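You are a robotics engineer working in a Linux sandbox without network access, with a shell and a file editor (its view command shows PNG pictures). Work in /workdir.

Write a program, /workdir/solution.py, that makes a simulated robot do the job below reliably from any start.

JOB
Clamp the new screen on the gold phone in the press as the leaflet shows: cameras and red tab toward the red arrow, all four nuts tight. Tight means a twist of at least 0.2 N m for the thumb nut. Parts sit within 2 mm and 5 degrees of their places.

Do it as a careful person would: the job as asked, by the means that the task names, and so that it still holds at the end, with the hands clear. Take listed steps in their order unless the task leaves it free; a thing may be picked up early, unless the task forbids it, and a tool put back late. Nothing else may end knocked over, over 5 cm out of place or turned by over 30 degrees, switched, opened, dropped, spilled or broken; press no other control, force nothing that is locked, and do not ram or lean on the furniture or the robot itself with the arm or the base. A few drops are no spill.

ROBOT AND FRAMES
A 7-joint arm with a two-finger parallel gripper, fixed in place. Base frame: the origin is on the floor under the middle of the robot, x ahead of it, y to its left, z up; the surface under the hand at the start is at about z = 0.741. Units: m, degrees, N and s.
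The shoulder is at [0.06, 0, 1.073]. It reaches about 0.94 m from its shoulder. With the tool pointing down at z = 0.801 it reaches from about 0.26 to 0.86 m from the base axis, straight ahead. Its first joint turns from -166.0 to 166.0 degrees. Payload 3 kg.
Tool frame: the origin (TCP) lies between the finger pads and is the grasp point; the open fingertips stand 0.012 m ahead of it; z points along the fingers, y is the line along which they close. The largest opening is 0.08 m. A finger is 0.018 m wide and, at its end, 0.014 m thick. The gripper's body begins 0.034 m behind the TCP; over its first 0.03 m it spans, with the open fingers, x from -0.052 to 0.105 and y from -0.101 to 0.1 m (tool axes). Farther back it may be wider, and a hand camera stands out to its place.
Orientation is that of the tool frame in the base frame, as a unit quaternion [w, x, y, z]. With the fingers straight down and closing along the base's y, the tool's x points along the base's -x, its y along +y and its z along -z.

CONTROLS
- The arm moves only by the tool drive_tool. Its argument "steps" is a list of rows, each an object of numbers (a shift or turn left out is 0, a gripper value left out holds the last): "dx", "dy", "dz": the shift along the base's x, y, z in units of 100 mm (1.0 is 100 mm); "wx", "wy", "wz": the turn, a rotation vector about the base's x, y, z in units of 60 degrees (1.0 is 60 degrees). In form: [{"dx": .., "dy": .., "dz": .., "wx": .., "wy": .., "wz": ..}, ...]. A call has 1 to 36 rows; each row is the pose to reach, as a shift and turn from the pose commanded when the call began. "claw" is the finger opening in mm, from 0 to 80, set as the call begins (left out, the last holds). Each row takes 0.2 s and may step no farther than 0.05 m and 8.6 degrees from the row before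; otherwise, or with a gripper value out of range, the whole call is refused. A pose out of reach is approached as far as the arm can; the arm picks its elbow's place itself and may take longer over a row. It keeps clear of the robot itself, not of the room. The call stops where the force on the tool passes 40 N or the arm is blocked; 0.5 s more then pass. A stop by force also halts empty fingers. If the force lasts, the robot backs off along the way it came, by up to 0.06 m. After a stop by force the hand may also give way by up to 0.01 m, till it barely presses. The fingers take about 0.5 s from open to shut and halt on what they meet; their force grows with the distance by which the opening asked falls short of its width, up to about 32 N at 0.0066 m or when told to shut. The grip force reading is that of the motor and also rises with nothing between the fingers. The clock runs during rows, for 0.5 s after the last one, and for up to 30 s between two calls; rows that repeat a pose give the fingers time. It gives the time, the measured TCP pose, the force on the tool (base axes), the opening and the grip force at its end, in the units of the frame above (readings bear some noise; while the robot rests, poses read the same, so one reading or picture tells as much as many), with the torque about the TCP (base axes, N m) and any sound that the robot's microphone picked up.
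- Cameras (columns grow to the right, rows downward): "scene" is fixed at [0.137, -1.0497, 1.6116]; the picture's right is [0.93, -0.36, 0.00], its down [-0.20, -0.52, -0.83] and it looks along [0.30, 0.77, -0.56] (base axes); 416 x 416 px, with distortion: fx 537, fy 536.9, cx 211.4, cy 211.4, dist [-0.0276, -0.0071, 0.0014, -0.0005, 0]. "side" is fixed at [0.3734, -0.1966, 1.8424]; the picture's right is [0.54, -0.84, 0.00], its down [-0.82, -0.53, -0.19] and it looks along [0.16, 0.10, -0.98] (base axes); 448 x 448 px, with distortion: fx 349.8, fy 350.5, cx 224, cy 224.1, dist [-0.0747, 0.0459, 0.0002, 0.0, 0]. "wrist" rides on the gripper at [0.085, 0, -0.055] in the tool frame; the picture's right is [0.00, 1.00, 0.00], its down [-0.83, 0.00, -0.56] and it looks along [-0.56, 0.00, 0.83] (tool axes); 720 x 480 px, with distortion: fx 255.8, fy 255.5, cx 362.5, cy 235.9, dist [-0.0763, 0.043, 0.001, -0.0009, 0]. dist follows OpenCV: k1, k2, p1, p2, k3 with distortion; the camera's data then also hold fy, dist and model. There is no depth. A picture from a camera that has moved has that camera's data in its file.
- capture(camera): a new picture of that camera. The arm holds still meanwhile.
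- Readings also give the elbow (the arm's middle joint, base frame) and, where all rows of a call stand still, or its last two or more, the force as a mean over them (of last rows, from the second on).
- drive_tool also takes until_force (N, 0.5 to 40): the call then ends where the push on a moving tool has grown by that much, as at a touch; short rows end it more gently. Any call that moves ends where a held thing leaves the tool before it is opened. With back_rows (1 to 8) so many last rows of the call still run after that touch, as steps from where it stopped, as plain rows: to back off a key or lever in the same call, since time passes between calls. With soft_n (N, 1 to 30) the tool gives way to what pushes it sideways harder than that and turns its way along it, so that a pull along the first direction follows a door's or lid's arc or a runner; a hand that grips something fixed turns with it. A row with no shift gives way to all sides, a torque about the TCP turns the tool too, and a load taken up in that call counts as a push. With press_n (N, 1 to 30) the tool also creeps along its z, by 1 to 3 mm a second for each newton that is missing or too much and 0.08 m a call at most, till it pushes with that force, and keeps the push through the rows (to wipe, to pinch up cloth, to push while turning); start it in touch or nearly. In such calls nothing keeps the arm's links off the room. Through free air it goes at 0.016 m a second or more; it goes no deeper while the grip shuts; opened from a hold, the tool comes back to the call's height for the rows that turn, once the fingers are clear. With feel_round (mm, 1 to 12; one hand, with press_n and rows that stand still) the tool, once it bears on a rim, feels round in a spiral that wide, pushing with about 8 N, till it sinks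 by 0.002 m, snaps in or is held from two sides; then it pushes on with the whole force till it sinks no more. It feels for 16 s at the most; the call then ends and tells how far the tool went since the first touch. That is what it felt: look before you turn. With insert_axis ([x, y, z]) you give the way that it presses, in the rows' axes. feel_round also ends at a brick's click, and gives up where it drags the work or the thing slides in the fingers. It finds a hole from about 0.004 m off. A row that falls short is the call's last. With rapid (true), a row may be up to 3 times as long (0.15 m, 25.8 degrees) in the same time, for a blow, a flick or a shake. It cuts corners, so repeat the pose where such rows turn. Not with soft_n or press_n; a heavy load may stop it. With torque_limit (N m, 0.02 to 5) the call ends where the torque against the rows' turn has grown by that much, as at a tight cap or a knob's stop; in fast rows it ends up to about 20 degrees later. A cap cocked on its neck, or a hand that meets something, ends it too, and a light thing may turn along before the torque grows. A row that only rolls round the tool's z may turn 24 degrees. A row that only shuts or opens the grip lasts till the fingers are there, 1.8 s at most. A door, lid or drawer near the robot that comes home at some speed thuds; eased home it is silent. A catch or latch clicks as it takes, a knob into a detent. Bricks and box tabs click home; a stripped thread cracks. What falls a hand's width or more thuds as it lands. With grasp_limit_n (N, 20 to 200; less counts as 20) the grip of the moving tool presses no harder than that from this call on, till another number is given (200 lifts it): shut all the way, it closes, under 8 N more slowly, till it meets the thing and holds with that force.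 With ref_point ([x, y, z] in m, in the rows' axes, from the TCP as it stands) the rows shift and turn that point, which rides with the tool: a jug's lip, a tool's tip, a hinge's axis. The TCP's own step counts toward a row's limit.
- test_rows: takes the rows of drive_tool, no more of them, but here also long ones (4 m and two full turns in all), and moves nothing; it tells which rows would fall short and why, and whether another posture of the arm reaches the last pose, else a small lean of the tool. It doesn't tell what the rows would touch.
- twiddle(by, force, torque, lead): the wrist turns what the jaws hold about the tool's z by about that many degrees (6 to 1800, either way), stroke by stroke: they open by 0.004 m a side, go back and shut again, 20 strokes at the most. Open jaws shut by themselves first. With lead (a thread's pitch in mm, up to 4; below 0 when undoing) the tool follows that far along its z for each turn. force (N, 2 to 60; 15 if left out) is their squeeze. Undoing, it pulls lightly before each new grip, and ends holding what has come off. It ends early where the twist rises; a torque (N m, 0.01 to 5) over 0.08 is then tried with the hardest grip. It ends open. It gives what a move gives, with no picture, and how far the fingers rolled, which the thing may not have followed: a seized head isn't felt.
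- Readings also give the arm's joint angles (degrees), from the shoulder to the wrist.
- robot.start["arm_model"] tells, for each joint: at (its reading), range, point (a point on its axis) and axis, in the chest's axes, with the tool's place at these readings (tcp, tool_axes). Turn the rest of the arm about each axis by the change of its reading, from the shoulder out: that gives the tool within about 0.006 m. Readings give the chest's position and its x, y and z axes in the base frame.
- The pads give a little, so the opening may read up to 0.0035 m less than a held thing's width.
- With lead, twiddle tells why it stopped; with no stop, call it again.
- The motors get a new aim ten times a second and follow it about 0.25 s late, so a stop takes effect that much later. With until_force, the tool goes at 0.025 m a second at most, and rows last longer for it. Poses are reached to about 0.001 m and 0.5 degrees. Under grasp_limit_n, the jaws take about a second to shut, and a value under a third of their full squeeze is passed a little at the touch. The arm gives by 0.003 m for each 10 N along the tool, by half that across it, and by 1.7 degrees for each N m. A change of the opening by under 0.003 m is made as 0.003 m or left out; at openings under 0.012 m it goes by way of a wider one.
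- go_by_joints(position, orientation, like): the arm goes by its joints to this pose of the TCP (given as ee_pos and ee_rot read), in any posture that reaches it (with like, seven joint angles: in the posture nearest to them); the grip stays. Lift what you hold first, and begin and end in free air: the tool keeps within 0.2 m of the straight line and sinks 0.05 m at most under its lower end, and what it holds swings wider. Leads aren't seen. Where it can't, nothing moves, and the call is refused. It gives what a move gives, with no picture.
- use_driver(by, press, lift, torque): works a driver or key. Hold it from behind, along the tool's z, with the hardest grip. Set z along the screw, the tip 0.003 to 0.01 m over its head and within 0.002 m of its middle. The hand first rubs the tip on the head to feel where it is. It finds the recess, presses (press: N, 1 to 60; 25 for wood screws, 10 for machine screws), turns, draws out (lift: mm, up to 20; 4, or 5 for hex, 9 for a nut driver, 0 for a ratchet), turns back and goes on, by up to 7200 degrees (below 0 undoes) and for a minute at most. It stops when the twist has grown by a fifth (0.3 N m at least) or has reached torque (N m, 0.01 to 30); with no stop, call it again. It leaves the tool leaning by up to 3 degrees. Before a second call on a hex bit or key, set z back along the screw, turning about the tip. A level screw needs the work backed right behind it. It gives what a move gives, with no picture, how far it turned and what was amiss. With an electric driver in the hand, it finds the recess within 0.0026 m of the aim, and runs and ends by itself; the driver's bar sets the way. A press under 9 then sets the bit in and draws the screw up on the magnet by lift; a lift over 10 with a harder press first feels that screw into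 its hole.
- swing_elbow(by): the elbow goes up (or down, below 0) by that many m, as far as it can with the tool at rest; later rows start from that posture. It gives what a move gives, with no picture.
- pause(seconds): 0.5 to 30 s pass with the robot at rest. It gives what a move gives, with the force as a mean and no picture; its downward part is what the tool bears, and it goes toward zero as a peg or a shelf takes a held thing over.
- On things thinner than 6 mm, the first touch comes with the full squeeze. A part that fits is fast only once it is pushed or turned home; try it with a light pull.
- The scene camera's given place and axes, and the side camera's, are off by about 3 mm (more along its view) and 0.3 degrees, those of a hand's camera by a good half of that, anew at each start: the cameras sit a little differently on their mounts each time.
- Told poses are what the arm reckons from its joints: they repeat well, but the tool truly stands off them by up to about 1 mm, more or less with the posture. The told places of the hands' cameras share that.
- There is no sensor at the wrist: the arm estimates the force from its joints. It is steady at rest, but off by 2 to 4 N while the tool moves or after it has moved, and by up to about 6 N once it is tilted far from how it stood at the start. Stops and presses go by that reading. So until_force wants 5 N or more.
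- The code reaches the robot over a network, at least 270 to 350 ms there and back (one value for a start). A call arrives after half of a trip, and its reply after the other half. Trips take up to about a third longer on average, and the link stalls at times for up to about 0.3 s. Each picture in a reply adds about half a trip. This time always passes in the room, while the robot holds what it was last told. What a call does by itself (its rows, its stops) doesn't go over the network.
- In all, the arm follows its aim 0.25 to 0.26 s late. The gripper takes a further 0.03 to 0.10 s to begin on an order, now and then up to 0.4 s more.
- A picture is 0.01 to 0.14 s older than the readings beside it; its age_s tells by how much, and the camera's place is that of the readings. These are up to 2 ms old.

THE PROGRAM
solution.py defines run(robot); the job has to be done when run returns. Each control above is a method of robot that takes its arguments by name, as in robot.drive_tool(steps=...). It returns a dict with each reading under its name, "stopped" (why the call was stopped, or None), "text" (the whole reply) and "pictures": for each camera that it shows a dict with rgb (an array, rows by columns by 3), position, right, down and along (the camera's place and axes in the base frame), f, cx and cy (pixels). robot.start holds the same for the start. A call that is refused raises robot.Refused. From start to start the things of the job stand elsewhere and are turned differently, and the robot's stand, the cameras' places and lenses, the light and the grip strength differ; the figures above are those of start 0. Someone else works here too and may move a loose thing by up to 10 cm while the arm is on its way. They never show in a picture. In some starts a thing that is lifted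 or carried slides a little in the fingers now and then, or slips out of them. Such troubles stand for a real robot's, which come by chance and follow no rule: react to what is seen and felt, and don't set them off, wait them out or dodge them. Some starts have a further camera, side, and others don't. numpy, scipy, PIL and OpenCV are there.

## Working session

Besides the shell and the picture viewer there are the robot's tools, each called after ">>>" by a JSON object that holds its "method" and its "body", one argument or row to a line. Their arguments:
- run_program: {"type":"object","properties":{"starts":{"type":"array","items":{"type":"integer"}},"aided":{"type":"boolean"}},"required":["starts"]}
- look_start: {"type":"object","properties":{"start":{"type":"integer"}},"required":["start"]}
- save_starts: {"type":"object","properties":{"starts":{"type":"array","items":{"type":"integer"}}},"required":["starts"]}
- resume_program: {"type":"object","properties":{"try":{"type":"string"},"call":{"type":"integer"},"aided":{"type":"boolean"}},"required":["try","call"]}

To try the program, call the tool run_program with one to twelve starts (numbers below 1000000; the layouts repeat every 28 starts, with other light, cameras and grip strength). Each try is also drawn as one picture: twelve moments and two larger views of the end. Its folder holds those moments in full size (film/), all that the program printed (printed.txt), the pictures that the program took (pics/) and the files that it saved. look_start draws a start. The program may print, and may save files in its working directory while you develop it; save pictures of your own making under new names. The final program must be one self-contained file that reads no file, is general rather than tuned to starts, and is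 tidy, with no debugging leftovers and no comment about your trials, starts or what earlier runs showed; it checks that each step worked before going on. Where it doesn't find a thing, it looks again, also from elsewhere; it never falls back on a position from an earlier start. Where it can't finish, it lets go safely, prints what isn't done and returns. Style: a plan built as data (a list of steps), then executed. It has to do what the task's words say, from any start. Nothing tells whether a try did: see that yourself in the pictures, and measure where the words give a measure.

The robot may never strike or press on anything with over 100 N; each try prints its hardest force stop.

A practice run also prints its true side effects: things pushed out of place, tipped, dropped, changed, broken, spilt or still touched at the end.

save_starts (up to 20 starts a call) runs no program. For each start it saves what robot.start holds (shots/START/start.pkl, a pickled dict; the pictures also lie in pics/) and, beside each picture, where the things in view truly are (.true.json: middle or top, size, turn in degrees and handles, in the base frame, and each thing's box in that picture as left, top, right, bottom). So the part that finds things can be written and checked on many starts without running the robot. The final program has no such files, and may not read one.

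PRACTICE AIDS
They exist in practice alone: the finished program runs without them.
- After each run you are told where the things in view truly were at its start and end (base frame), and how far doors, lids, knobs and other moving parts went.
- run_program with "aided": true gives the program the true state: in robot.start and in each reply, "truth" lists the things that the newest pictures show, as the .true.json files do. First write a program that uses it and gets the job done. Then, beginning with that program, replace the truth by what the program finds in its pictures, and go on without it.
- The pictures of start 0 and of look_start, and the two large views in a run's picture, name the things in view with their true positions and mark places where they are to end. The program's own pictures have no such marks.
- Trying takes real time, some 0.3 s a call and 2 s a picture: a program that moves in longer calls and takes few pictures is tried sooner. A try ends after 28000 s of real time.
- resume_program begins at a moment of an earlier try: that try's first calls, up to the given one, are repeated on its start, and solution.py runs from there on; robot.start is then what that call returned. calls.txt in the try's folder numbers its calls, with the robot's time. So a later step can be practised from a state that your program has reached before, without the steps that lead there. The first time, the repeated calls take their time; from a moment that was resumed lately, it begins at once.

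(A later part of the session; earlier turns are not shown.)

```bash
cd /workdir && cat src/c_vision.py src/d_arm.py
```

```text
# ---------------------------------------------------------------------------------------------
# Measuring poses in pictures
# ---------------------------------------------------------------------------------------------

class View:
    """A picture with its camera. The camera frame has x to the right, y down and z ahead."""

    def __init__(self, picture):
        self.image = np.asarray(picture["rgb"], np.float32)
        self.told = pose(picture["position"])
        axes = np.c_[picture["right"], picture["down"], picture["along"]]
        self.told[:3, :3] = Rotation.from_matrix(axes).as_matrix()
        self.frame = self.told
        self.focal = np.array([picture["f"], picture.get("fy", picture["f"])])
        self.centre = np.array([picture["cx"], picture["cy"]])
        self.dist = np.r_[picture.get("dist", ()), np.zeros(5)][:5]
        self.blockers = []

    def pixels(self, local):
        """Where points given in the camera frame show."""
        depth = np.maximum(local[..., 2], 1e-4)
        x, y = np.clip(local[..., 0] / depth, -3, 3), np.clip(local[..., 1] / depth, -3, 3)
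        k1, k2, p1, p2, k3 = self.dist
        square = x * x + y * y
        bounded = np.minimum(square, 2 * np.sum((self.centre / self.focal) ** 2))
        gain = 1 + bounded * (k1 + bounded * (k2 + bounded * k3))
        u = x * gain + 2 * p1 * x * y + p2 * (square + 2 * x * x)
        v = y * gain + 2 * p2 * x * y + p1 * (square + 2 * y * y)
        return np.stack([u, v], -1) * self.focal + self.centre

    def project(self, points):
        return self.pixels(apply(inverse(self.frame), points))

    def rays(self, pixels):
        """The directions in which these pixels look."""
        plain = (np.reshape(pixels, (-1, 1, 2)) - self.centre) / self.focal
        local = cv2.undistortPoints(plain, np.eye(3), self.dist)[:, 0]
        return unit(np.c_[local, np.ones(len(local))]) @ self.frame[:3, :3].T

    def contains(self, pixels, margin=0):
        size = np.array(self.image.shape[1::-1])
        return ((pixels >= margin) & (pixels <= size - 1 - margin)).all(axis=-1)

    def sample(self, pixels):
        pixels = pixels.astype(np.float32)
        return cv2.remap(self.image, pixels[..., 0], pixels[..., 1], cv2.INTER_CUBIC,
                         borderMode=cv2.BORDER_REPLICATE)

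    def hidden(self, points, blockers=()):
        """Which points lie behind the hand or behind one of the (shape, pose) blockers."""
        eye = self.frame[:3, 3]
        hidden = np.zeros(len(points), bool)
        for shape, frame in [*self.blockers, *blockers]:
            hidden |= shape.depth(frame, eye, points - eye) < 0.998
        return hidden

    def shows(self, points, blockers=()):
        return self.contains(self.project(points), 4) & ~self.hidden(points, blockers)


def visible_edges(view, shape, frame, blockers):
    """The edge points that the view shows: own coordinates, pixels, outward normals, colours."""
    edges = np.asarray(shape.edges)
    points, along = apply(frame, edges[:, :3]), edges[:, 3:6] @ frame[:3, :3].T
    eye = view.frame[:3, 3]
    keep = view.contains(view.project(points), 6)
    keep[keep] = shape.depth(frame, eye, points[keep] - eye) > 0.994
    edges, points, along = edges[keep], points[keep], along[keep]
    rays, is_mark = points - eye, edges[:, 9] > 0
    across = unit(np.cross(rays, along)) * np.linalg.norm(rays, axis=1)[:, None] / view.focal[0]

    def free(offset):
        return np.isinf(shape.depth(frame, eye, rays + offset * across))

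    one_side, other_side = free(0.03) & free(3), free(-0.03) & free(-3)
    keep = is_mark | (one_side != other_side)
    across[~is_mark & other_side] *= -1
    for offset in (-3, 3):
        keep &= ~view.hidden(points + offset * across, blockers)
        keep &= ~is_mark | (shape.depth(frame, eye, rays + offset * across) > 0.96)
    points, along, across = points[keep], along[keep], across[keep]
    pixels = view.project(points)
    normals = unit(view.project(points + 1e-4 * along) - pixels)[:, ::-1] * (1, -1)
    normals *= np.sign(np.sum(normals * (view.project(points + across) - pixels), 1))[:, None]
    return edges[keep, :3], pixels, normals, edges[keep, 6:9]


def match_edges(view, shape, frame, blockers, reach):
    """Find the shape's edges within reach pixels of where the pose puts them.

    Returns their own coordinates, the pixels found, the normals and weights (0 where none).
    """
    local, pixels, normals, colours = visible_edges(view, shape, frame, blockers)
    if not len(local):
        return local, pixels, normals, np.zeros(0)
    offsets = np.arange(-reach - 2.5, reach + 2.6, 0.5)
    lines = pixels[:, None] + offsets[:, None] * normals[:, None]
    along = normals[:, None, ::-1] * (1, -1)
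    profiles = sum(view.sample(lines + step * along) for step in (-1, 0, 1)) / 3
    slopes = -2 * ndimage.gaussian_filter1d(profiles, 1.4, axis=1, order=1, mode="nearest")
    strength = np.where(colours.any(axis=1)[:, None], np.einsum("nkc,nc->nk", slopes, colours),
                        np.linalg.norm(slopes, axis=2))
    peaks = (strength > np.roll(strength, 1, 1)) & (strength >= np.roll(strength, -1, 1))
    peaks &= np.abs(offsets) <= reach
    score = peaks * np.sqrt(np.maximum(strength, 0)) * np.exp(-0.7 * (offsets / reach) ** 2)
    best, rows = np.clip(score.argmax(axis=1), 1, len(offsets) - 2), np.arange(len(local))
    before, top, after = (strength[rows, best + step] for step in (-1, 0, 1))
    found = offsets[best] + 0.25 * (before - after) / np.minimum(before - 2 * top + after, -1e-6)
    weights = np.clip((top - 2.5) / 8, 0, 1) * (score.max(axis=1) > 0)
    return local, pixels + np.clip(found, -reach, reach)[:, None] * normals, normals, weights


def solve(errors, weights, spread, values, scale):
    """Robust least squares; the values are drawn toward zero with the given spreads."""
    for _ in range(4):
        now = errors(values)
        slopes = np.array([errors(values + 1e-3 * step) - now for step in np.eye(len(values))]).T
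        slopes *= 1e3
        trust = weights / (1 + (now / scale) ** 2) ** 2
        normal = slopes.T @ (slopes * trust[:, None]) + np.diag(1 / spread ** 2)
        values = values - np.linalg.solve(normal, slopes.T @ (trust * now) + values / spread ** 2)
    return values


def nudge(values):
    """The small motion given as three millimetres and three degrees."""
    return pose(values[:3] * MM, values[3:6])


class Fit(NamedTuple):
    frame: np.ndarray
    share: float = 0.0          # of the visible edge points, those that agree with the pose
    count: int = 0
    correction: np.ndarray = np.eye(4)

    def suits(self, kind):
        return self.share > kind.usual_share - 0.27 and self.count > 20


def fit(views, shape, guess, spread, blockers=(), reaches=(8, 5, 3, 2), start=0.0):
    """Fit a pose near the guess. The spread tells how far it may be off, along and about its axes.

    With six more spreads, a correction of the camera's place on the hand is fitted as well.
    """
    spread, calibrating = np.asarray(spread, float), len(spread) > 6
    values, views = start * spread, [copy.copy(view) for view in views]
    for reach in reaches:
        matches = [match_edges(view, shape, guess @ nudge(values), blockers, reach)
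                   for view in views]
        weights = np.concatenate([match[3] for match in matches] + [[]])
        if np.count_nonzero(weights) < 12:
            return Fit(guess)

        def errors(trial):
            parts = []
            for view, (local, found, normals, _) in zip(views, matches):
                camera = view.told @ nudge(trial[6:]) if calibrating else view.frame
                pixels = view.pixels(apply(inverse(camera) @ guess @ nudge(trial), local))
                parts.append(np.sum((pixels - found) * normals, axis=1))
            return np.concatenate(parts)

        values = solve(errors, weights, spread, values, max(0.6, reach / 3))
        for view in views if calibrating else ():
            view.frame = view.told @ nudge(values[6:])
    agree = (np.abs(errors(values)) < 0.8) & (weights > 0)
    correction = nudge(values[6:]) if calibrating else np.eye(4)
    return Fit(guess @ nudge(values), agree.mean(), agree.sum(), correction)


def best_fit(views, shape, guess, spread, blockers=(), enough=0.88):
    """A fit can lock onto a neighbouring edge, so a poor one is tried again from all round."""
    best = fit(views, shape, guess, spread, blockers, (4, 3, 2))
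    axes = np.eye(len(spread))[np.flatnonzero(np.asarray(spread[:6]) > 1.5)]
    for start in [0.0, *(sign * axis for axis in axes for sign in (0.8, -0.8))]:
        if best.share >= enough:
            break
        best = max(best, fit(views, shape, guess, spread, blockers, start=start),
                   key=lambda result: result.share * result.count)
    return best


# ---------------------------------------------------------------------------------------------
# Finding parts in pictures
# ---------------------------------------------------------------------------------------------

def patches(view, hues):
    """The outlines of the patches with these hues, or of the dark ones, at several thresholds."""
    smooth = cv2.GaussianBlur(view.image / 255, (0, 0), 0.7)
    hue, saturation, value = cv2.split(cv2.cvtColor(smooth, cv2.COLOR_RGB2HSV))
    if hues:
        masks = [(hue > hues[0]) & (hue < hues[1]) & (saturation > least)
                 for least in (0.4, 0.25, 0.14)]
        masks = [ndimage.binary_closing(mask, iterations=2) for mask in masks]
    else:
        masks = [ndimage.binary_opening(value < share * np.median(value))
                 for share in (0.38, 0.48, 0.58, 0.7, 0.85)]
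    for mask in masks:
        outlines, _ = cv2.findContours(mask.astype(np.uint8), cv2.RETR_LIST, cv2.CHAIN_APPROX_NONE)
        yield from (cv2.convexHull(outline) for outline in outlines if len(outline) > 16)


def guesses(view, kind, heights):
    """Level poses, at these heights, at which a patch of the kind's colour and size shows."""
    eye, room, found = view.frame[:3, 3], 12 + 2 * kind.patch[2], []
    for outline, height in itertools.product(patches(view, kind.hues), heights):
        rays = view.rays(outline)
        if rays[:, 2].max() > -0.4 or height > eye[2] - 0.06:
            continue
        points = eye + rays * (height + kind.patch[2] * MM - eye[2]) / rays[:, 2:]
        middle, size, angle = cv2.minAreaRect((points[:, :2] / MM).astype(np.float32))
        excess = np.sort(size)[::-1] - kind.patch[:2]
        guess = level([*np.multiply(middle, MM), height], angle + 90 * (size[1] > size[0]))
        if (excess > -5 - 0.1 * np.array(kind.patch[:2])).all() and (excess < room).all():
            if all(gap_between(guess, other) > 3 * MM for other in found):
                found.append(guess)
    return found


def marked(views, kind, frame):
    """Whether the red mark, if the kind has one, shows where this pose puts it."""
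    if not kind.red_mark:
        return True
    points = apply(frame, (kind.red_mark + np.outer((-7, 0, 7), (0, 1, 0))) * MM)
    colours = [colour for view in views
               for colour in view.sample(view.project(points)[None])[0, view.shows(points)]]
    return any(red - green > 0.1 * red + 8 + 2 * abs(green - blue) for red, green, blue in colours)


def leeway(kind, shift, rise, tilt, turn):
    """The spread of a fit for this kind; a round part has no heading."""
    return [shift, shift, rise, tilt, tilt, turn if kind.period else 0.01]


def level_pose(view, kind, guess, blockers):
    """The pose near the guess at which a part that lies flat shows in one view, or None."""
    spread = leeway(kind, 10, 8 if kind.period else 1, 0.3, 10)
    fits = [fit([view], kind.shape, guess @ level((0, 0, 0), turn), spread, blockers)
            for turn in ((0, 180) if kind.period == 360 else (0,))]
    fits = [result for result in fits if result.share > 0.45 and marked([view], kind, result.frame)]
    return max(fits, key=lambda result: result.share).frame if fits else None


def fallen_pose(views, kind, guess, blockers):
    """The pose near the guess at which a part that may lie anyhow shows in the views, or None."""
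    if kind.period:
        turns = [level((0, 0, 0), turn) @ pose(turn=tilt) for turn in range(0, kind.period, 180)
                 for tilt in ((0, 0, 0), (15, 0, 0), (-15, 0, 0), (0, 8, 0), (0, -8, 0))]
    else:
        turns = [level((0, 0, 0), turn) @ pose(turn=(0, tilt, 0)) for tilt in (0, *kind.tilts)
                 for turn in range(0, 360, 30 if tilt % 180 else 360)]
    fits = []
    for turn in turns:
        frame = shifted(guess @ turn, kind.middle(guess) - kind.middle(guess @ turn))
        frame = shifted(frame, (guess[2, 3] - kind.bottom(frame)) * UP)
        fits.append(fit(views, kind.shape, frame, leeway(kind, 8, 5, 8, 6), blockers,
                        (12, 8, 5, 3, 2)))
    fits = [result for result in fits if result.count > 20 and marked(views, kind, result.frame)
            and kind.bottom(result.frame) > guess[2, 3] - 9 * MM]
    return max(fits, key=lambda result: result.share).frame if fits else None


def find(views, kind, heights, blockers=(), plausible=lambda frame: True, fallen=False):
    """The fits for every place where a part of this kind shows in the views, the best first."""
    found, tried = [], []

    def is_new(frame):
        return all(kind.apart(frame, other.frame) for other in found)

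    for view in views:
        for guess in filter(plausible, guesses(view, kind, heights)):
            middle = kind.middle(guess)[None]
            if not is_new(guess) or view.hidden(middle, blockers)[0]:
                continue
            near = sorted((other for other in views if other.shows(middle, blockers)[0]),
                          key=lambda other: gap_between(other.frame, guess))[:4]
            if not fallen:
                frame = level_pose(view, kind, guess, blockers)
            elif len(near) > 1 and all(gap_between(guess, other) > 8 * MM for other in tried):
                tried.append(guess)
                frame = fallen_pose(near[:3], kind, guess, blockers)
            else:
                continue
            if frame is not None:
                result = best_fit(near, kind.shape, frame, leeway(kind, 4, 4, 4 if fallen else 1, 2),
                                  blockers, kind.usual_share - 0.05)
                if result.suits(kind) and is_new(result.frame) and plausible(result.frame):
                    found.append(result)
    return sorted(found, key=lambda result: -result.share)


def tracked_points(first, second):
    """The places of the corners that can be followed from one view into the other."""
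    before, after = (cv2.cvtColor(view.image.astype(np.uint8), cv2.COLOR_RGB2GRAY)
                     for view in (first, second))
    corners = cv2.goodFeaturesToTrack(before, 1200, 0.005, 4)
    if corners is None:
        return np.zeros((0, 3))
    rays = first.rays(corners)
    ends = np.array(second.project(first.frame[:3, 3] + 0.4 * rays)[:, None], np.float32, order="C")
    ends, status, _ = cv2.calcOpticalFlowPyrLK(before, after, corners, ends, winSize=(13, 13),
                                               maxLevel=2, flags=cv2.OPTFLOW_USE_INITIAL_FLOW)
    others = second.rays(ends)
    normals = np.cross(rays, others)
    baseline = second.frame[:3, 3] - first.frame[:3, 3]
    ranges = np.sum(np.cross(baseline, others) * normals, 1) / (np.sum(normals ** 2, 1) + 1e-12)
    points = first.frame[:3, 3] + ranges[:, None] * rays
    misses = np.linalg.norm(second.project(points) - ends[:, 0], axis=1)
    return points[(status[:, 0] > 0) & (misses < 0.8) & (ranges > 0.15) & (ranges < 0.8)]


def find_leaflet(views, base):
    """The leaflet's pose, or None: its print gives its plane, its edges the place in that plane."""
    points = tracked_points(*views) - base[:3, 3]
    points = points[(points[:, 2] > 0.015) & (points[:, 2] < 0.3)
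                    & (np.linalg.norm(points[:, :2], axis=1) < 0.5)]
    if len(points) < 40:
        return None
    trios = points[np.random.default_rng(0).integers(len(points), size=(600, 3))]
    normals = unit(np.cross(trios[:, 1] - trios[:, 0], trios[:, 2] - trios[:, 0]) + 1e-12)
    on_plane = np.abs(normals @ points.T - np.sum(normals * trios[:, 0], 1)[:, None]) < 4 * MM
    points = points[on_plane[np.argmax(on_plane.sum(axis=1) * (np.abs(normals[:, 2]) < 0.75))]]
    middle = np.median(points, axis=0)
    normal = np.linalg.svd(points - points.mean(axis=0), full_matrices=False)[2][2]
    normal *= np.sign(normal[2])
    across = unit(np.cross(UP, normal))
    slope = np.cross(normal, across)
    sheet = pose(base[:3, 3] + middle - slope * middle[2] / max(slope[2], 0.1))
    sheet[:3, :3] = np.c_[across, slope, normal]
    sheet = sheet @ pose((0, 0, normal @ (points.mean(axis=0) - middle)))
    fits = [fit(views, LEAFLET, sheet @ pose((offset, 0, 0)), [15, 5, 4, 1, 1, 0.3])
            for offset in np.arange(-0.12, 0.121, 0.02)]
    best = max(fits, key=lambda result: result.count)
    return best.frame if best.share > 0.65 else None


# ---------------------------------------------------------------------------------------------
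# The arm
# ---------------------------------------------------------------------------------------------

SHOULDER = np.array([0.06, 0.0, 1.073])
DOWN = pose(turn=(0, 180, 0))
FULL_STRETCH = 0.712        # from the shoulder to the wrist, with a little to spare
MIDDLE_TWIST = 45           # the hand's heading against the arm's, with the last joint centred


def azimuth(point):
    return np.degrees(np.arctan2(point[1] - SHOULDER[1], point[0] - SHOULDER[0]))


def radius(point):
    return np.hypot(point[0] - SHOULDER[0], point[1] - SHOULDER[1])


def polar(angle, distance, height):
    return apply(level([*SHOULDER[:2], height], angle), [distance, 0, 0])


def hand(position, heading, lean=0.0, roll=0.0):
    """A downward tool pose. The camera looks along the heading; a lean swings the tips that way."""
    return level(position, heading) @ pose(turn=(0, -lean, 0)) @ pose(turn=(roll, 0, 0)) @ DOWN


def twist(tool):
    """How far the last joint is from the middle of its range."""
    return wrap(yaw_of(tool @ DOWN) - azimuth(tool[:3, 3]) - MIDDLE_TWIST)


def stretch(tool):
    """The distance from the shoulder to the wrist at this tool pose."""
    offset = apply(inverse(tool), SHOULDER) + (0, 0, 0.207)
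    return np.hypot(np.hypot(offset[0], offset[1]) - 0.088, offset[2])


def in_reach(tool):
    return stretch(tool) < FULL_STRETCH and radius(tool[:3, 3]) > 0.24 and abs(twist(tool)) < 150


def route(start, goal, step):
    """Poses that lead round the shoulder to the goal, turning the way that the wrist can."""
    def numbers(tool):
        point, upright = tool[:3, 3], tool @ DOWN
        _, pitch, roll = Rotation.from_matrix(upright[:3, :3]).as_euler("ZYX", degrees=True)
        return np.array([azimuth(point), radius(point), point[2], twist(tool), -pitch, roll])

    first, change = numbers(start), numbers(goal) - numbers(start)
    arc = np.radians(change[0]) * (first[1] + max(change[1], 0))
    turn = np.hypot(abs(change[0] + change[3]) + abs(change[5]), change[4])
    count = int(max(1, np.ceil(np.hypot(arc, np.hypot(*change[1:3])) / step), np.ceil(turn / 8)))
    states = first + np.outer(np.arange(1, count + 1) / count, change)
    return [hand(polar(*state[:3]), state[0] + state[3] + MIDDLE_TWIST, *state[4:])
            for state in states]


class Arm:
    """Moves are made from the measured pose, so that errors do not add up."""

    def __init__(self, robot):
        self.robot = robot
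        self.note(robot.start)
        self.mount = inverse(self.tool) @ View(robot.start["pictures"]["wrist"]).told
        self.correction = np.eye(4)

    def note(self, reply):
        w, x, y, z = reply["ee_rot"]
        self.tool = pose(reply["ee_pos"], Rotation.from_quat([x, y, z, w]).as_rotvec(degrees=True))
        self.opening, self.stopped = reply["opening"], reply["stopped"]
        self.swivel, self.torque = reply["joint angles"][2], reply["moment"][2]

    def follow(self, poses, **options):
        rows = []
        for frame in poses:
            shift, turn = frame[:3, 3] - self.tool[:3, 3], turn_between(self.tool, frame)
            values = map(float, np.r_[shift / 0.1, turn / 60])
            rows.append(dict(zip(("dx", "dy", "dz", "wx", "wy", "wz"), values)))
        self.note(self.robot.drive_tool(steps=rows, **options))

    def move(self, goal, step=0.04, **options):
        """Go to the goal through free air."""
        for _ in range(5):
            poses = route(self.tool, goal, step)
            self.follow((poses + poses[-1:])[:20], **options)
            if self.stopped:
                raise Trouble(f"the arm was stopped ({self.stopped})")
            turn = np.linalg.norm(turn_between(self.tool, goal))
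            if gap_between(self.tool, goal) < 2 * MM and turn < 1.5:
                return
        raise Trouble("the arm does not reach a pose")

    def lift(self, height, step=0.02):
        self.move(shifted(self.tool, height * UP), step)

    def creep(self, goal, force, step=2 * MM):
        """Go down onto the goal, slowly, until something pushes back. Returns whether it did."""
        height = self.tool[2, 3] - goal[2, 3]
        heights = np.linspace(height, 0, int(np.clip(abs(height) / step, 2, 36)) + 1)[1:]
        self.follow([shifted(goal, height * UP) for height in heights], until_force=force)
        return bool(self.stopped)

    def drag(self, shift, force):
        self.follow(route(self.tool, shifted(self.tool, shift), 5 * MM), press_n=force)

    def feel_in(self, force):
        """Feel round for the way in, from a touch on a rim, and push on."""
        self.follow([self.tool] * 3, press_n=force, feel_round=3, insert_axis=[0, 0, -1])

    def raise_elbow(self):
        """The elbow drifts sideways as the hand turns; upright it is clear of everything."""
        if abs(self.swivel) > 30:
            self.note(self.robot.swing_elbow(by=0.3))

    def open(self, width):
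        self.follow([self.tool], claw=min(80.0, width / MM))

    def shut(self, force):
        self.follow([self.tool], claw=0, grasp_limit_n=force)

    def roll(self, angle, sink=0.0, **grip):
        """Turn the upright hand clockwise, once the fingers have had time for a change of grip."""
        count = int(np.ceil(abs(angle) / 20))
        rows = [{}] * 2 + [{"dz": -sink / 0.1}] if grip else []
        rows += [{"dz": -sink / 0.1, "wz": -angle / 60 * (step + 1) / count} for step in range(count)]
        self.note(self.robot.drive_tool(steps=rows, **grip))
        if self.stopped:
            raise Trouble(f"the hand was stopped ({self.stopped})")

    def look(self):
        """A wrist picture. Its axes are told more finely than those of the tool."""
        view = View(self.robot.capture(camera="wrist")["pictures"]["wrist"])
        self.tool[:3, :3] = view.told[:3, :3] @ self.mount[:3, :3].T
        view.told = self.tool @ self.mount
        view.frame = view.told @ self.correction
        view.blockers = [(hand_shape(self.opening), self.tool.copy())]
        return view


# ---------------------------------------------------------------------------------------------
# Room for the hand
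# ---------------------------------------------------------------------------------------------

def box_points(x, y, z, spacing=5):
    """Points on the faces of a box, whose spans are given in millimetres."""
    axes = [np.linspace(*span, int(np.ceil(np.ptp(span) / spacing)) + 1) for span in (x, y, z)]
    points = np.stack(np.meshgrid(*axes), -1).reshape(-1, 3)
    return points[((points == points.min(0)) | (points == points.max(0))).any(axis=1)] * MM


BODY_POINTS = np.vstack([
    box_points((-22, 22), (-101, 101), (-60, -30)), box_points((-28, 28), (-101, 101), (-115, -60)),
    box_points((-56, -28), (-15, 15), (-84, -43)), box_points((28, 85), (-8, 8), (-100, -66)),
    box_points((74, 100), (-15, 15), (-85, -45)), box_points((100, 113), (-15, 15), (-80, -53)),
    box_points((-47, 47), (-90, 47), (-210, -112), spacing=15)])
FINGER_POINTS = np.vstack([
    box_points((-9, 9), (0, 15), (-2, 12), 4), box_points((-10, 10), (0, 20), (-14, -2)),
    box_points((-11.5, 11.5), (0, 28), (-34, -14))])


def hand_points(opening):
    finger = FINGER_POINTS + (0, opening / 2, 0)
    return np.vstack([BODY_POINTS, finger, finger * (1, -1, 1)])


def shape_points(shape):
    corners = np.vstack(shape.corners) / MM
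    return box_points(*zip(corners.min(axis=0), corners.max(axis=0)))


class Relief:
    """The heights of some (shape, pose) things seen from above, grown sideways by some margins."""
    CELL = 2 * MM

    def __init__(self, things, floor, margins=(3, 6, 10, 16)):
        outlines = [apply(frame, np.vstack(shape.corners))[:, :2] for shape, frame in things]
        self.origin = np.vstack(outlines).min(axis=0) - 0.03
        heights = np.full(self.cells(np.vstack(outlines).max(axis=0) + 0.03), floor, np.float32)
        sky = 500 * UP
        for (shape, frame), outline in zip(things, outlines):
            low, high = self.cells(outline.min(axis=0)), self.cells(outline.max(axis=0))
            cells = np.mgrid[low[0]:high[0] + 1, low[1]:high[1] + 1].reshape(2, -1)
            ground = np.c_[self.origin + cells.T * self.CELL, np.full(cells.shape[1], floor)]
            tops = sky[2] + (floor - sky[2]) * shape.depth(frame, sky, ground - sky)
            heights[tuple(cells)] = np.maximum(heights[tuple(cells)], tops)
        self.grown = {0: heights}
        for margin in margins:
            size = 2 * int(np.ceil(margin * MM / self.CELL)) + 1
            kernel = cv2.getStructuringElement(cv2.MORPH_ELLIPSE, (size, size))
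            self.grown[margin] = cv2.dilate(heights, kernel)

    def cells(self, points):
        return np.rint((points[..., :2] - self.origin) / self.CELL).astype(int)

    def height(self, points, margin=0):
        heights = self.grown[margin]
        return heights[tuple(np.clip(self.cells(points), 0, np.array(heights.shape) - 1).T)]

    def room(self, points):
        """The widest margin with which the points can come straight down here; 0 if none."""
        widest = 0
        for margin in list(self.grown)[1:]:
            if (points[:, 2] < self.height(points, margin)).any():
                break
            widest = margin
        return widest
```

```bash
cd /workdir && cat src/e_bench.py
```

```text
# ---------------------------------------------------------------------------------------------
# The bench: what lies where, and how to get at it
# ---------------------------------------------------------------------------------------------

TABLE = 0.741               # roughly; the press base gives the true height
PARTS = {MOULD: 1, PAD: 1, PHONE: 1, SCREEN: 1, PLATE: 1, BUFFER: 4, NUT: 4}
LEVEL = 4                   # up to this tilt a part counts as lying flat
TIPPED = 15                 # from this tilt on a round part counts as fallen over
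FINGER_GAP = 14 * MM        # how much wider than a part the fingers open

# Rounds of (turn from the base, radius, height over the table, twist, lean) to look from.
OUTLOOKS = [
    [(25, 0.37, 0.26, 0, 0), (0, 0.37, 0.26, 0, 0), (-25, 0.37, 0.26, 0, 0),
     (-22, 0.62, 0.26, 0, 5), (0, 0.62, 0.26, 0, 5), (22, 0.62, 0.26, 0, 5)],
    [(38, 0.5, 0.3, 0, -10), (12, 0.7, 0.29, 0, -10), (-12, 0.7, 0.29, 0, -10),
     (-38, 0.5, 0.3, 0, -10), (-12, 0.33, 0.28, 0, -15), (12, 0.33, 0.28, 0, -15)],
    [(15, 0.7, 0.28, 80, 0), (0, 0.45, 0.24, 80, 0), (0, 0.45, 0.24, -70, 0),
     (-15, 0.7, 0.28, -70, 0), (0, 0.7, 0.28, 170, -15)],
]


@dataclass(eq=False)
class Part:
    kind: Kind
    frame: np.ndarray


class Grasp(NamedTuple):
    cost: float
    frame: np.ndarray       # the part's pose, in the one of its equal turns that the grasp is for
    grip: np.ndarray        # the tool's pose in the part's frame
    width: float
    plain: bool             # upright and central enough to put the part into the press


def strain(tool, points, relief):
    """How awkward a tool pose is; infinite where it is out of reach or there is no room."""
    room = relief.room(apply(tool, points)) if in_reach(tool) else 0
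    if not room:
        return np.inf
    return 12 / room + (twist(tool) / 100) ** 4 + max(0, stretch(tool) - 0.69) / 0.02


def grasps(kind, frame, relief):
    """The ways to take a part at this pose, the best first."""
    if kind.tilts and tilt_of(frame) > TIPPED:
        return []
    itself, found = Relief([(kind.shape, np.eye(4))], -1, margins=(1,)), []
    for (x, y, z, heading, width), lean in itertools.product(kind.grips, range(-32, 33, 8)):
        points = hand_points(width * MM + FINGER_GAP)
        grip = hand(np.array([x, y, z]) * MM, heading, lean)
        grip[2, 3] += max(0, (z - 12) * MM - apply(grip, points[len(BODY_POINTS):])[:, 2].min())
        if not itself.room(apply(grip, points)):
            continue
        plain = y == 0 and abs(lean) <= (16 if kind.period else 0) and tilt_of(frame) < LEVEL
        for turn in kind.turns:
            cost = abs(x) / 12 + abs(lean) / 6 + (width == 60)
            cost += strain(frame @ turn @ grip, points, relief)
            if cost < np.inf:
                found.append(Grasp(cost, frame @ turn, grip, width * MM, plain))
    return sorted(found, key=lambda grasp: grasp.cost)


def cheapest(options):
    """Of (cost, ...) options, the one with the least cost."""
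    return min(options, key=lambda option: option[0])


def easiest(frames, grips, width, relief):
    """Of these poses for a part, the one that suits the grips best, as (strain, pose)."""
    points = hand_points(width + FINGER_GAP)
    return cheapest([(sum(strain(frame @ grip, points, relief) for grip in grips), frame)
                     for frame in frames] or [(np.inf, None)])


def seat_of(kind, post=None):
    """A part's place in the frame of the base."""
    return pose(np.r_[(0, 0) if post is None else POSTS[post], kind.seat] * MM)


class Bench:
    """Keeps track of the things on the bench, and moves the hand clear of them."""

    def __init__(self, robot):
        self.arm = Arm(robot)
        self.base = self.leaflet = None
        self.ground = None          # the outline of the place where the parts were found
        self.loose, self.rests = [], []
        self.fitted = {}            # (kind, post): pose in the frame of the base
        self.held = None            # a part whose frame is its pose in the tool frame
        self.held_width = 0.0
        self.taken_from = None      # where the held part lay

    @property
    def table(self):
        return TABLE if self.base is None else self.base[2, 3]

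    def press(self):
        return [(BASE.shape, self.base)] + [(kind.shape, self.base @ frame)
                                            for (kind, _), frame in self.fitted.items()]

    def fixtures(self):
        """The rests, the leaflet and the wall behind it."""
        if self.leaflet is None:
            return list(self.rests)
        wall = level(self.leaflet[:3, 3], yaw_of(self.leaflet))
        return self.rests + [(LEAFLET, self.leaflet), (WALL, wall)]

    def things(self, without=None):
        return self.press() + self.fixtures() + [(part.kind.shape, part.frame)
                                                 for part in self.loose if part is not without]

    def relief(self, without=None):
        return Relief(self.things(without), self.table - 4 * MM)

    def travel(self, goal, opening=None):
        """Rise, go over whatever is on the way, and come down onto the goal."""
        arm, height = self.arm, self.table + 0.2
        if self.base is not None:
            points, relief = hand_points(max(arm.opening, opening or 0)), self.relief()
            if self.held:
                load = apply(self.held.frame, shape_points(self.held.kind.shape))
                points = np.vstack([points, load])
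            path = [apply(tool, points) - tool[2, 3] * UP
                    for tool in [arm.tool] + route(arm.tool, goal, 0.012)]
            height = 0.02 + max((relief.height(place, 16) - place[:, 2]).max() for place in path)
        if height > arm.tool[2, 3] + 3 * MM:
            arm.lift(height - arm.tool[2, 3])
        arm.raise_elbow()
        over = shifted(goal, max(0, height - goal[2, 3]) * UP)
        arm.move(over, 0.03 if self.held else 0.045,
                 **({} if opening is None else {"claw": min(80.0, opening / MM)}))
        if over[2, 3] > goal[2, 3]:
            arm.move(goal, 0.02)
        self.check_hold()

    def holds(self):
        return self.held is not None and -5 * MM < self.arm.opening - self.held_width < 4 * MM

    def check_hold(self):
        if self.held and not self.holds():
            raise Trouble(f"the {self.held.kind.name} is not in the fingers")

    def look_from(self, angle, distance, height, turn=0, lean=0):
        self.travel(hand(polar(angle, distance, self.table + height), angle + turn, lean),
                    None if self.held else 0.08)
        return self.look()

    def look(self):
        view = self.arm.look()
        if self.held:
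            view.blockers.append((self.held.kind.shape, self.arm.tool @ self.held.frame))
        return view

    def look_beside(self, tool, opening):
        """Look at what lies under a tool pose from another side, for its height to show."""
        relief, points = self.relief(), hand_points(opening)
        options = [shifted(tool, apply(level((0, 0, 0), yaw_of(tool @ DOWN)), offset))
                   for rise in (0.02, 0.05) for offset in ((-0.08, 0, rise), (0, 0.07, rise),
                                                           (0, -0.07, rise))]
        options = [option for option in options if strain(option, points, relief) < 4]
        self.travel((options + [shifted(tool, 0.06 * UP)])[0], opening)
        return self.look()

    def find_base(self):
        """Look round, from the hand's side outward, until the base shows."""
        start = azimuth((self.arm.tool if self.base is None else self.base)[:3, 3])
        angles = sorted({*range(-90, 91, 30), start}, key=lambda angle: abs(angle - start))
        for (distance, height, lean), angle in itertools.product(
                [(0.5, 0.29, 10), (0.62, 0.3, 0), (0.38, 0.26, 0)], angles):
            views = [self.look_from(angle, distance, height, lean=lean)]
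            if (PLATE, None) in self.fitted:
                seat = self.fitted[PLATE, None]
                found = [result.frame @ turn @ inverse(seat) for turn in PLATE.turns
                         for result in find(views, PLATE, [self.table + seat[2, 3]])]
                found = [frame for frame in found if marked(views, BASE, frame)]
            else:
                found = [result.frame for result in find(views, BASE, [self.table])]
            if found:
                self.base = level([*found[0][:2, 3], self.table], yaw_of(found[0]))
                return
        raise Trouble("the press base is nowhere to be seen")

    def calibrate(self):
        """Measure the base, and the camera's place on the hand, from all round."""
        angle, distance = azimuth(self.base[:3, 3]), min(radius(self.base[:3, 3]) - 0.03, 0.7)
        views = [self.look_from(angle, distance, 0.145, turn, lean)
                 for turn, lean in ((-80, 0), (-80, 20), (0, 0), (0, -20), (80, 0))]
        result = best_fit(views, BASE.shape, self.base,
                          [5, 5, 3, 0.02, 0.02, 2, 3, 3, 3, 0.3, 0.3, 0.3])
        if result.share < 0.82 or not marked(views, BASE, result.frame):
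            raise Trouble("the pictures of the base do not agree")
        self.base, self.arm.correction = result.frame, result.correction

    def find_leaflet(self):
        """The leaflet stands close behind the press, so the hand has to know it to keep off it."""
        for turn, distance, lean in ((0, 0.58, 35), (0, 0.5, 25), (12, 0.6, 35), (-12, 0.6, 35)):
            angle = azimuth(self.base[:3, 3]) + turn
            views = [self.look_from(angle + side, distance, 0.26, -side, lean) for side in (2, -2)]
            self.leaflet = find_leaflet(views, self.base)
            if self.leaflet is not None:
                return
        raise Trouble("the leaflet is nowhere to be seen")

    def missing(self, kind):
        return (PARTS[kind] - sum(fitted is kind for fitted, _ in self.fitted)
                - sum(part.kind is kind for part in [*self.loose, self.held] if part))

    def find_parts(self):
        """Find all the parts that are not in the press yet."""
        views, loose = [], []
        ways = ["flat"] if self.ground is None else ["flat", "fallen", "raised", "askew"]
        for outlooks in OUTLOOKS:
            views += [self.look_from(azimuth(self.base[:3, 3]) + turn, *rest)
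                      for turn, *rest in outlooks]
            self.loose = loose
            for way, kind in itertools.product(ways, PARTS):
                if self.missing(kind):
                    self.spot(views[::-1], kind, way)
            if not any(self.missing(kind) for kind in PARTS):
                break
        if self.ground is None:
            places = [self.base] + [part.frame for part in self.loose]
            self.ground = cv2.convexHull(np.float32([frame[:2, 3] / MM for frame in places]))

    def near_ground(self, place, margin):
        """Whether a place is near enough to where the parts lay to be on the table."""
        inside = cv2.pointPolygonTest(self.ground, tuple(place[:2] / MM), True) * MM
        return inside > -margin and radius(place) > 0.32

    def spot(self, views, kind, way):
        """Add the missing parts of this kind that lie in this way."""
        heights = {"flat": [REST_HEIGHT] * (kind in (PHONE, SCREEN)) + [0],
                   "fallen": [0], "raised": [kind.seat * MM, 15 * MM],
                   "askew": [kind.seat * MM]}[way]
        relief, tilted = self.relief(), way in ("fallen", "askew")
        known = [part.frame for part in self.loose if part.kind is kind]
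        known += [self.base @ seat for (other, _), seat in self.fitted.items() if other is kind]

        def plausible(frame):
            clearance = kind.bottom(frame) - self.table
            if not tilted:
                clearance -= max(relief.height(frame[:3, 3]) - self.table, 0)
            return (gap_between(frame, self.base) < 0.62 and radius(frame[:3, 3]) > 0.24
                    and -9 * MM < clearance < (90 if tilted else 20 if kind.period else 6) * MM
                    and all(kind.apart(frame, other) for other in known))

        found = find(views, kind, self.table + np.array(heights), self.things(), plausible, tilted)
        for frame in [result.frame for result in found[:self.missing(kind)]]:
            if tilt_of(frame) < LEVEL and frame[2, 3] < self.table + 5 * MM:
                frame = level([*frame[:2, 3], self.table], yaw_of(frame))
            self.loose.append(Part(kind, frame))
            if self.ground is None:
                self.note_rest(self.loose[-1])

    def note_rest(self, part):
        """The phone and the screen come on rests, which they hide."""
        frame = level([*part.frame[:2, 3], self.table + REST_HEIGHT], yaw_of(part.frame))
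        if (part.kind in (PHONE, SCREEN) and gap_between(frame, part.frame) < 6 * MM
                and tilt_of(part.frame) < LEVEL
                and all(gap_between(frame, other) > 0.025 for _, other in self.rests)):
            self.rests.append((REST, frame))

    def measure_base(self, views, shift=2, turn=0.3):
        """Correct the pose of the base from close by."""
        shape = COVERED_BASE if (PLATE, None) in self.fitted else BASE.shape
        result = best_fit(views, shape, self.base, [shift, shift, 0.05, 0.02, 0.02, turn],
                          self.things()[1:], 0.8)
        if result.share < 0.55 or result.count < 20:
            raise Trouble("the base is not where it was")
        self.base = result.frame
```

```bash
cd /workdir && cat src/f_job.py
```

```text
# ---------------------------------------------------------------------------------------------
# Taking parts and laying them down
# ---------------------------------------------------------------------------------------------

LEANS = (-46, 30)           # how far the hand can lean with only its fingertips near the table


class Handler(Bench):

    def pose_over(self, part):
        """A tool pose from which to look at a part that cannot be gripped as it lies."""
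        place, relief, points = part.kind.middle(part.frame), self.relief(), hand_points(0.04)
        tools = [hand(place + rise * UP, heading, lean) for rise in (0.05, 0.075, 0.1)
                 for heading in range(0, 360, 30) for lean in (0, 20)]
        cost, tool = cheapest((strain(tool, points, relief) + 60 * tool[2, 3], tool)
                              for tool in tools)
        if cost == np.inf:
            raise Trouble(f"the {part.kind.name} is out of reach")
        return tool

    def inspect(self, part):
        """Measure a part's pose from close by, and follow it up if it lies otherwise than known."""
        kind = part.kind
        for _ in range(3):
            options = grasps(kind, part.frame, self.relief(part))
            if options:
                tool = shifted(options[0].frame @ options[0].grip, 0.045 * UP)
                opening = options[0].width + FINGER_GAP
            else:
                tool, opening = self.pose_over(part), 0.04
            views = [self.look_beside(tool, opening)]
            self.travel(tool)
            views.append(self.look())
            expected, part.frame = part.frame, self.measure(part, views)
            if np.linalg.norm(kind.middle(part.frame) - kind.middle(expected)) < 0.015:
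                return self.note_rest(part)
        raise Trouble(f"the {kind.name} does not stay where it is")

    def measure(self, part, views):
        """The pose of a part in close views."""
        kind, others = part.kind, self.things(part)
        fits = [best_fit(views, kind.shape, part.frame, leeway(kind, 3, 1.5, 4, 2), others,
                         kind.usual_share - 0.05)]
        if fits[0].share < 0.78 or not marked(views, kind, fits[0].frame):
            fits += find(views, kind, [kind.bottom(part.frame)], others,
                         lambda frame: gap_between(frame, part.frame) < 0.12, fallen=True)
        fits = [result for result in fits if result.suits(kind) and marked(views, kind, result.frame)]
        if not fits:
            raise Trouble(f"the {kind.name} is not where it was")
        frame = max(fits, key=lambda result: result.share).frame
        if tilt_of(frame) > LEVEL:
            return frame
        frame = levelled(frame, kind.patch[2] * MM)
        if 0 < frame[2, 3] - self.table < 3 * MM:
            frame = fit(views, kind.shape, level([*frame[:2, 3], self.table], yaw_of(frame)),
                        leeway(kind, 2, 0.05, 0.02, 1), others, (4, 3, 2)).frame
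        return frame

    def take(self, part, grasp):
        arm, kind, goal = self.arm, part.kind, grasp.frame @ grasp.grip
        self.travel(shifted(goal, 0.03 * UP), grasp.width + FINGER_GAP)
        if arm.creep(goal, 9, 3 * MM) and arm.tool[2, 3] > goal[2, 3] + 3 * MM:
            raise Trouble(f"the hand met something on its way down to the {kind.name}")
        arm.shut(kind.force)
        frame = inverse(arm.tool) @ grasp.frame
        self.loose.remove(part)
        self.held = Part(kind, shifted(frame, (0, -(frame @ grasp.grip)[1, 3], 0)))
        self.held_width, self.taken_from = grasp.width, arm.tool.copy()
        self.check_hold()
        arm.lift(0.025, 0.01)

    def measure_held(self, doubtful=False):
        """Take a picture and correct the pose of the held part from it.

        One picture hardly tells how far off a small part is, so its height in the fingers
        stands unless the picture or a touch speaks against it.
        """
        view, kind = self.arm.look(), self.held.kind
        guess, enough = self.arm.tool @ self.held.frame, kind.usual_share - 0.05
        result = best_fit([view], kind.shape, guess, [4, 2, 3, 1, 4, 1 if kind.period else 0.01],
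                          self.press(), enough)
        if not kind.period and not doubtful:
            steady = best_fit([view], kind.shape, guess, [2, 0.2, 0.1, 0.1, 1, 0.01],
                              self.press(), enough)
            result = steady if steady.share > result.share - 0.07 else result
        if not result.suits(kind):
            raise Trouble(f"the {kind.name} does not sit right in the fingers")
        self.held.frame = inverse(self.arm.tool) @ result.frame
        view.blockers.append((kind.shape, result.frame))
        return view

    def let_go(self):
        """Open the fingers and draw them up. Returns the part, which is loose again."""
        part = Part(self.held.kind, self.arm.tool @ self.held.frame)
        self.arm.open(self.held_width + FINGER_GAP)
        self.held = None
        self.loose.append(part)
        self.arm.lift(0.05, 0.015)
        return part

    def lay_down(self, tool):
        """Lower the held part until it touches, which it should near this tool pose, and let go."""
        self.travel(shifted(tool, 0.02 * UP))
        if not self.arm.creep(shifted(tool, -0.008 * UP), 7):
            raise Trouble(f"there is nothing to bear the {self.held.kind.name}")
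        self.check_hold()
        return self.let_go()

    def free_spot(self, kind, grips, width, also=()):
        """A free place in easy reach to lay a part down, with room for these grips."""
        relief = Relief(self.things() + list(also), self.table - 4 * MM)
        outline = shape_points(kind.shape)
        outline = outline[outline[:, 2] == outline[:, 2].min()] * (1, 1, 0)
        outline = np.vstack([outline, outline + 0.02 * unit(outline + 1e-9) * (1, 1, 0)])
        places = [polar(azimuth(self.base[:3, 3]) + turn, distance, self.table)
                  for turn in range(-30, 31, 2) for distance in np.arange(0.42, 0.72, 0.015)]
        remoteness = 8 * np.linalg.norm(places - self.base[:3, 3], axis=1)
        least, best = np.inf, None
        for index in np.argsort(remoteness):
            place = places[index]
            if remoteness[index] + len(grips) > least:
                break
            if not self.near_ground(place, 0.05):
                continue
            frames = [level(place, azimuth(place) + heading) for heading in range(0, 360, 30)]
            frames = [frame for frame in frames if relief.room(apply(frame, outline)) == 16]
            cost, frame = easiest(frames, grips, width, relief)
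            if cost + remoteness[index] < least and any(grasp.plain and grasp.cost < 3
                                                        for grasp in grasps(kind, frame, relief)):
                least, best = cost + remoteness[index], frame
        if best is None:
            raise Trouble(f"there is no free place for the {kind.name}")
        return best

    def move_aside(self, part, grasp, also):
        frame = self.free_spot(part.kind, [grasp.grip], grasp.width, also)
        self.take(part, grasp)
        part = self.lay_down(frame @ inverse(self.held.frame))
        part.frame = level([*part.frame[:2, 3], self.table], yaw_of(part.frame))

    def tipping_grips(self, part):
        """The ways to take a fallen round part, as (cost, tool pose, lean to lay it down with)."""
        kind, tilt, relief = part.kind, tilt_of(part.frame), self.relief(part)
        _, _, height, _, width = kind.grips[0]
        place = [*kind.middle(part.frame)[:2], self.table + (height - 0.5) * MM]
        toward = np.degrees(np.arctan2(part.frame[1, 2], part.frame[0, 2]))
        step = 30 if tilt > 180 - TIPPED else 180 if kind is BUFFER else 360
        points, options = hand_points(width * MM + FINGER_GAP), []
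        for turn, side, first in itertools.product(range(0, 360, step), (1, -1),
                                                   np.linspace(*LEANS, 6)):
            last = np.clip(first + side * tilt, *LEANS)
            tool = hand(place, toward + turn + 90 - 90 * side, first)
            options.append((strain(tool, points, relief) - abs(last - first) / 4, tool, last))
        return [option for option in options if option[0] < np.inf]

    def tip_up(self, part, tool, lean, also):
        """Take a fallen round part with the hand leaning one way; lay it down leaning the other."""
        kind = part.kind
        _, _, height, _, width = kind.grips[0]
        place = height * MM * UP
        spot = self.free_spot(kind, [hand(place, 0, end) for end in LEANS], width * MM, also)
        self.take(part, Grasp(0, part.frame, inverse(part.frame) @ tool, width * MM, False))
        tool = spot @ hand(place, 0, lean)
        tool = shifted(tool, max(0, self.table - kind.bottom(tool @ self.held.frame)) * UP)
        self.travel(shifted(tool, 0.02 * UP))
        self.arm.creep(tool, 7)
        self.let_go()

    def slides(self, part, flat):
        """The shifts that take a part off what it leans on and into nothing else, the best first."""
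        outline = apply(flat, shape_points(part.kind.shape))
        things = self.things(part)
        apart = [thing for thing in things if Relief([thing], 0, ()).height(outline).max() == 0]
        relief, others = Relief(things, 0, (3,)), Relief(apart, 0, ())
        options = []
        for heading in range(0, 360, 10):
            way = (flat @ level((0, 0, 0), heading))[:3, 0]
            downhill = way @ part.frame[:3, 2]
            for length in np.arange(0.005, 0.16, 0.005) if downhill > -0.03 else ():
                if (others.height(outline + length * way).any()
                        or not self.near_ground(flat[:3, 3] + length * way, 0.11)):
                    break
                if length > 0.02 and not relief.height(outline + length * way, 3).any():
                    options.append((length - 0.1 * downhill, length * way))
        return [shift for _, shift in sorted(options, key=lambda option: option[0])]

    def drag_free(self, part):
        """Press the shut fingers on a part that leans or is shut in, and slide it into the open."""
        kind, relief, points = part.kind, self.relief(part), hand_points(0)
        flat = level([*part.frame[:2, 3], self.table], yaw_of(part.frame))
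        for shift in self.slides(part, flat)[::2]:
            place = kind.middle(part.frame) + (0.012 if kind.period else 0) * unit(shift)
            place[2] = Relief([(kind.shape, part.frame)], 0).height(place, 6) + 12 * MM
            cost, tool = easiest([hand(place, heading) for heading in range(0, 360, 30)],
                                 [np.eye(4)], 0, relief)
            cost += strain(shifted(tool, shift), points, relief)
            if cost < np.inf and grasps(kind, shifted(flat, shift), relief):
                self.travel(shifted(tool, 0.02 * UP), 0)
                if not self.arm.creep(shifted(tool, -0.01 * UP), 6):
                    raise Trouble(f"the fingers do not find the {kind.name}")
                self.arm.drag(shift, 8)
                self.arm.lift(0.05, 0.015)
                part.frame = shifted(flat, shift)
                return
        raise Trouble(f"the hand cannot get at the {kind.name}")

    def rearrange(self, part, also=()):
        """Bring a part nearer to lying flat in the open, clear of the things given."""
        options = grasps(part.kind, part.frame, self.relief(part))
        tipping = self.tipping_grips(part) if part.kind.tilts and not options else []
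        if options:
            self.move_aside(part, options[0], also)
        elif tipping and tilt_of(part.frame) > TIPPED:
            self.tip_up(part, *cheapest(tipping)[1:], also)
        else:
            self.drag_free(part)

    def best_grasp(self, part, seats):
        """The best grasp that takes the part straight to one of the seats, as (cost, grasp)."""
        relief = self.relief(part)
        found = grasps(part.kind, part.frame, relief)
        options = [(grasp.cost + easiest(seats, [grasp.grip], grasp.width, relief)[0], grasp)
                   for grasp in found[:40] if grasp.plain]
        return cheapest(options + [(100 if found else 200, None)])

    def fetch(self, kind, post):
        """Take a part of this kind in a grip with which it can go into the press."""
        seats = [self.base @ seat_of(kind, post) @ turn for turn in kind.turns]
        for _ in range(6):
            parts = [part for part in self.loose if part.kind is kind]
            if not parts:
                raise Trouble(f"the {kind.name} is nowhere to be seen")
            part = min(parts, key=lambda part: self.best_grasp(part, seats)[0])
            self.inspect(part)
            _, grasp = self.best_grasp(part, seats)
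            if grasp:
                return self.take(part, grasp)
            self.rearrange(part)
        raise Trouble(f"the {kind.name} cannot be taken so that it goes into the press")
```

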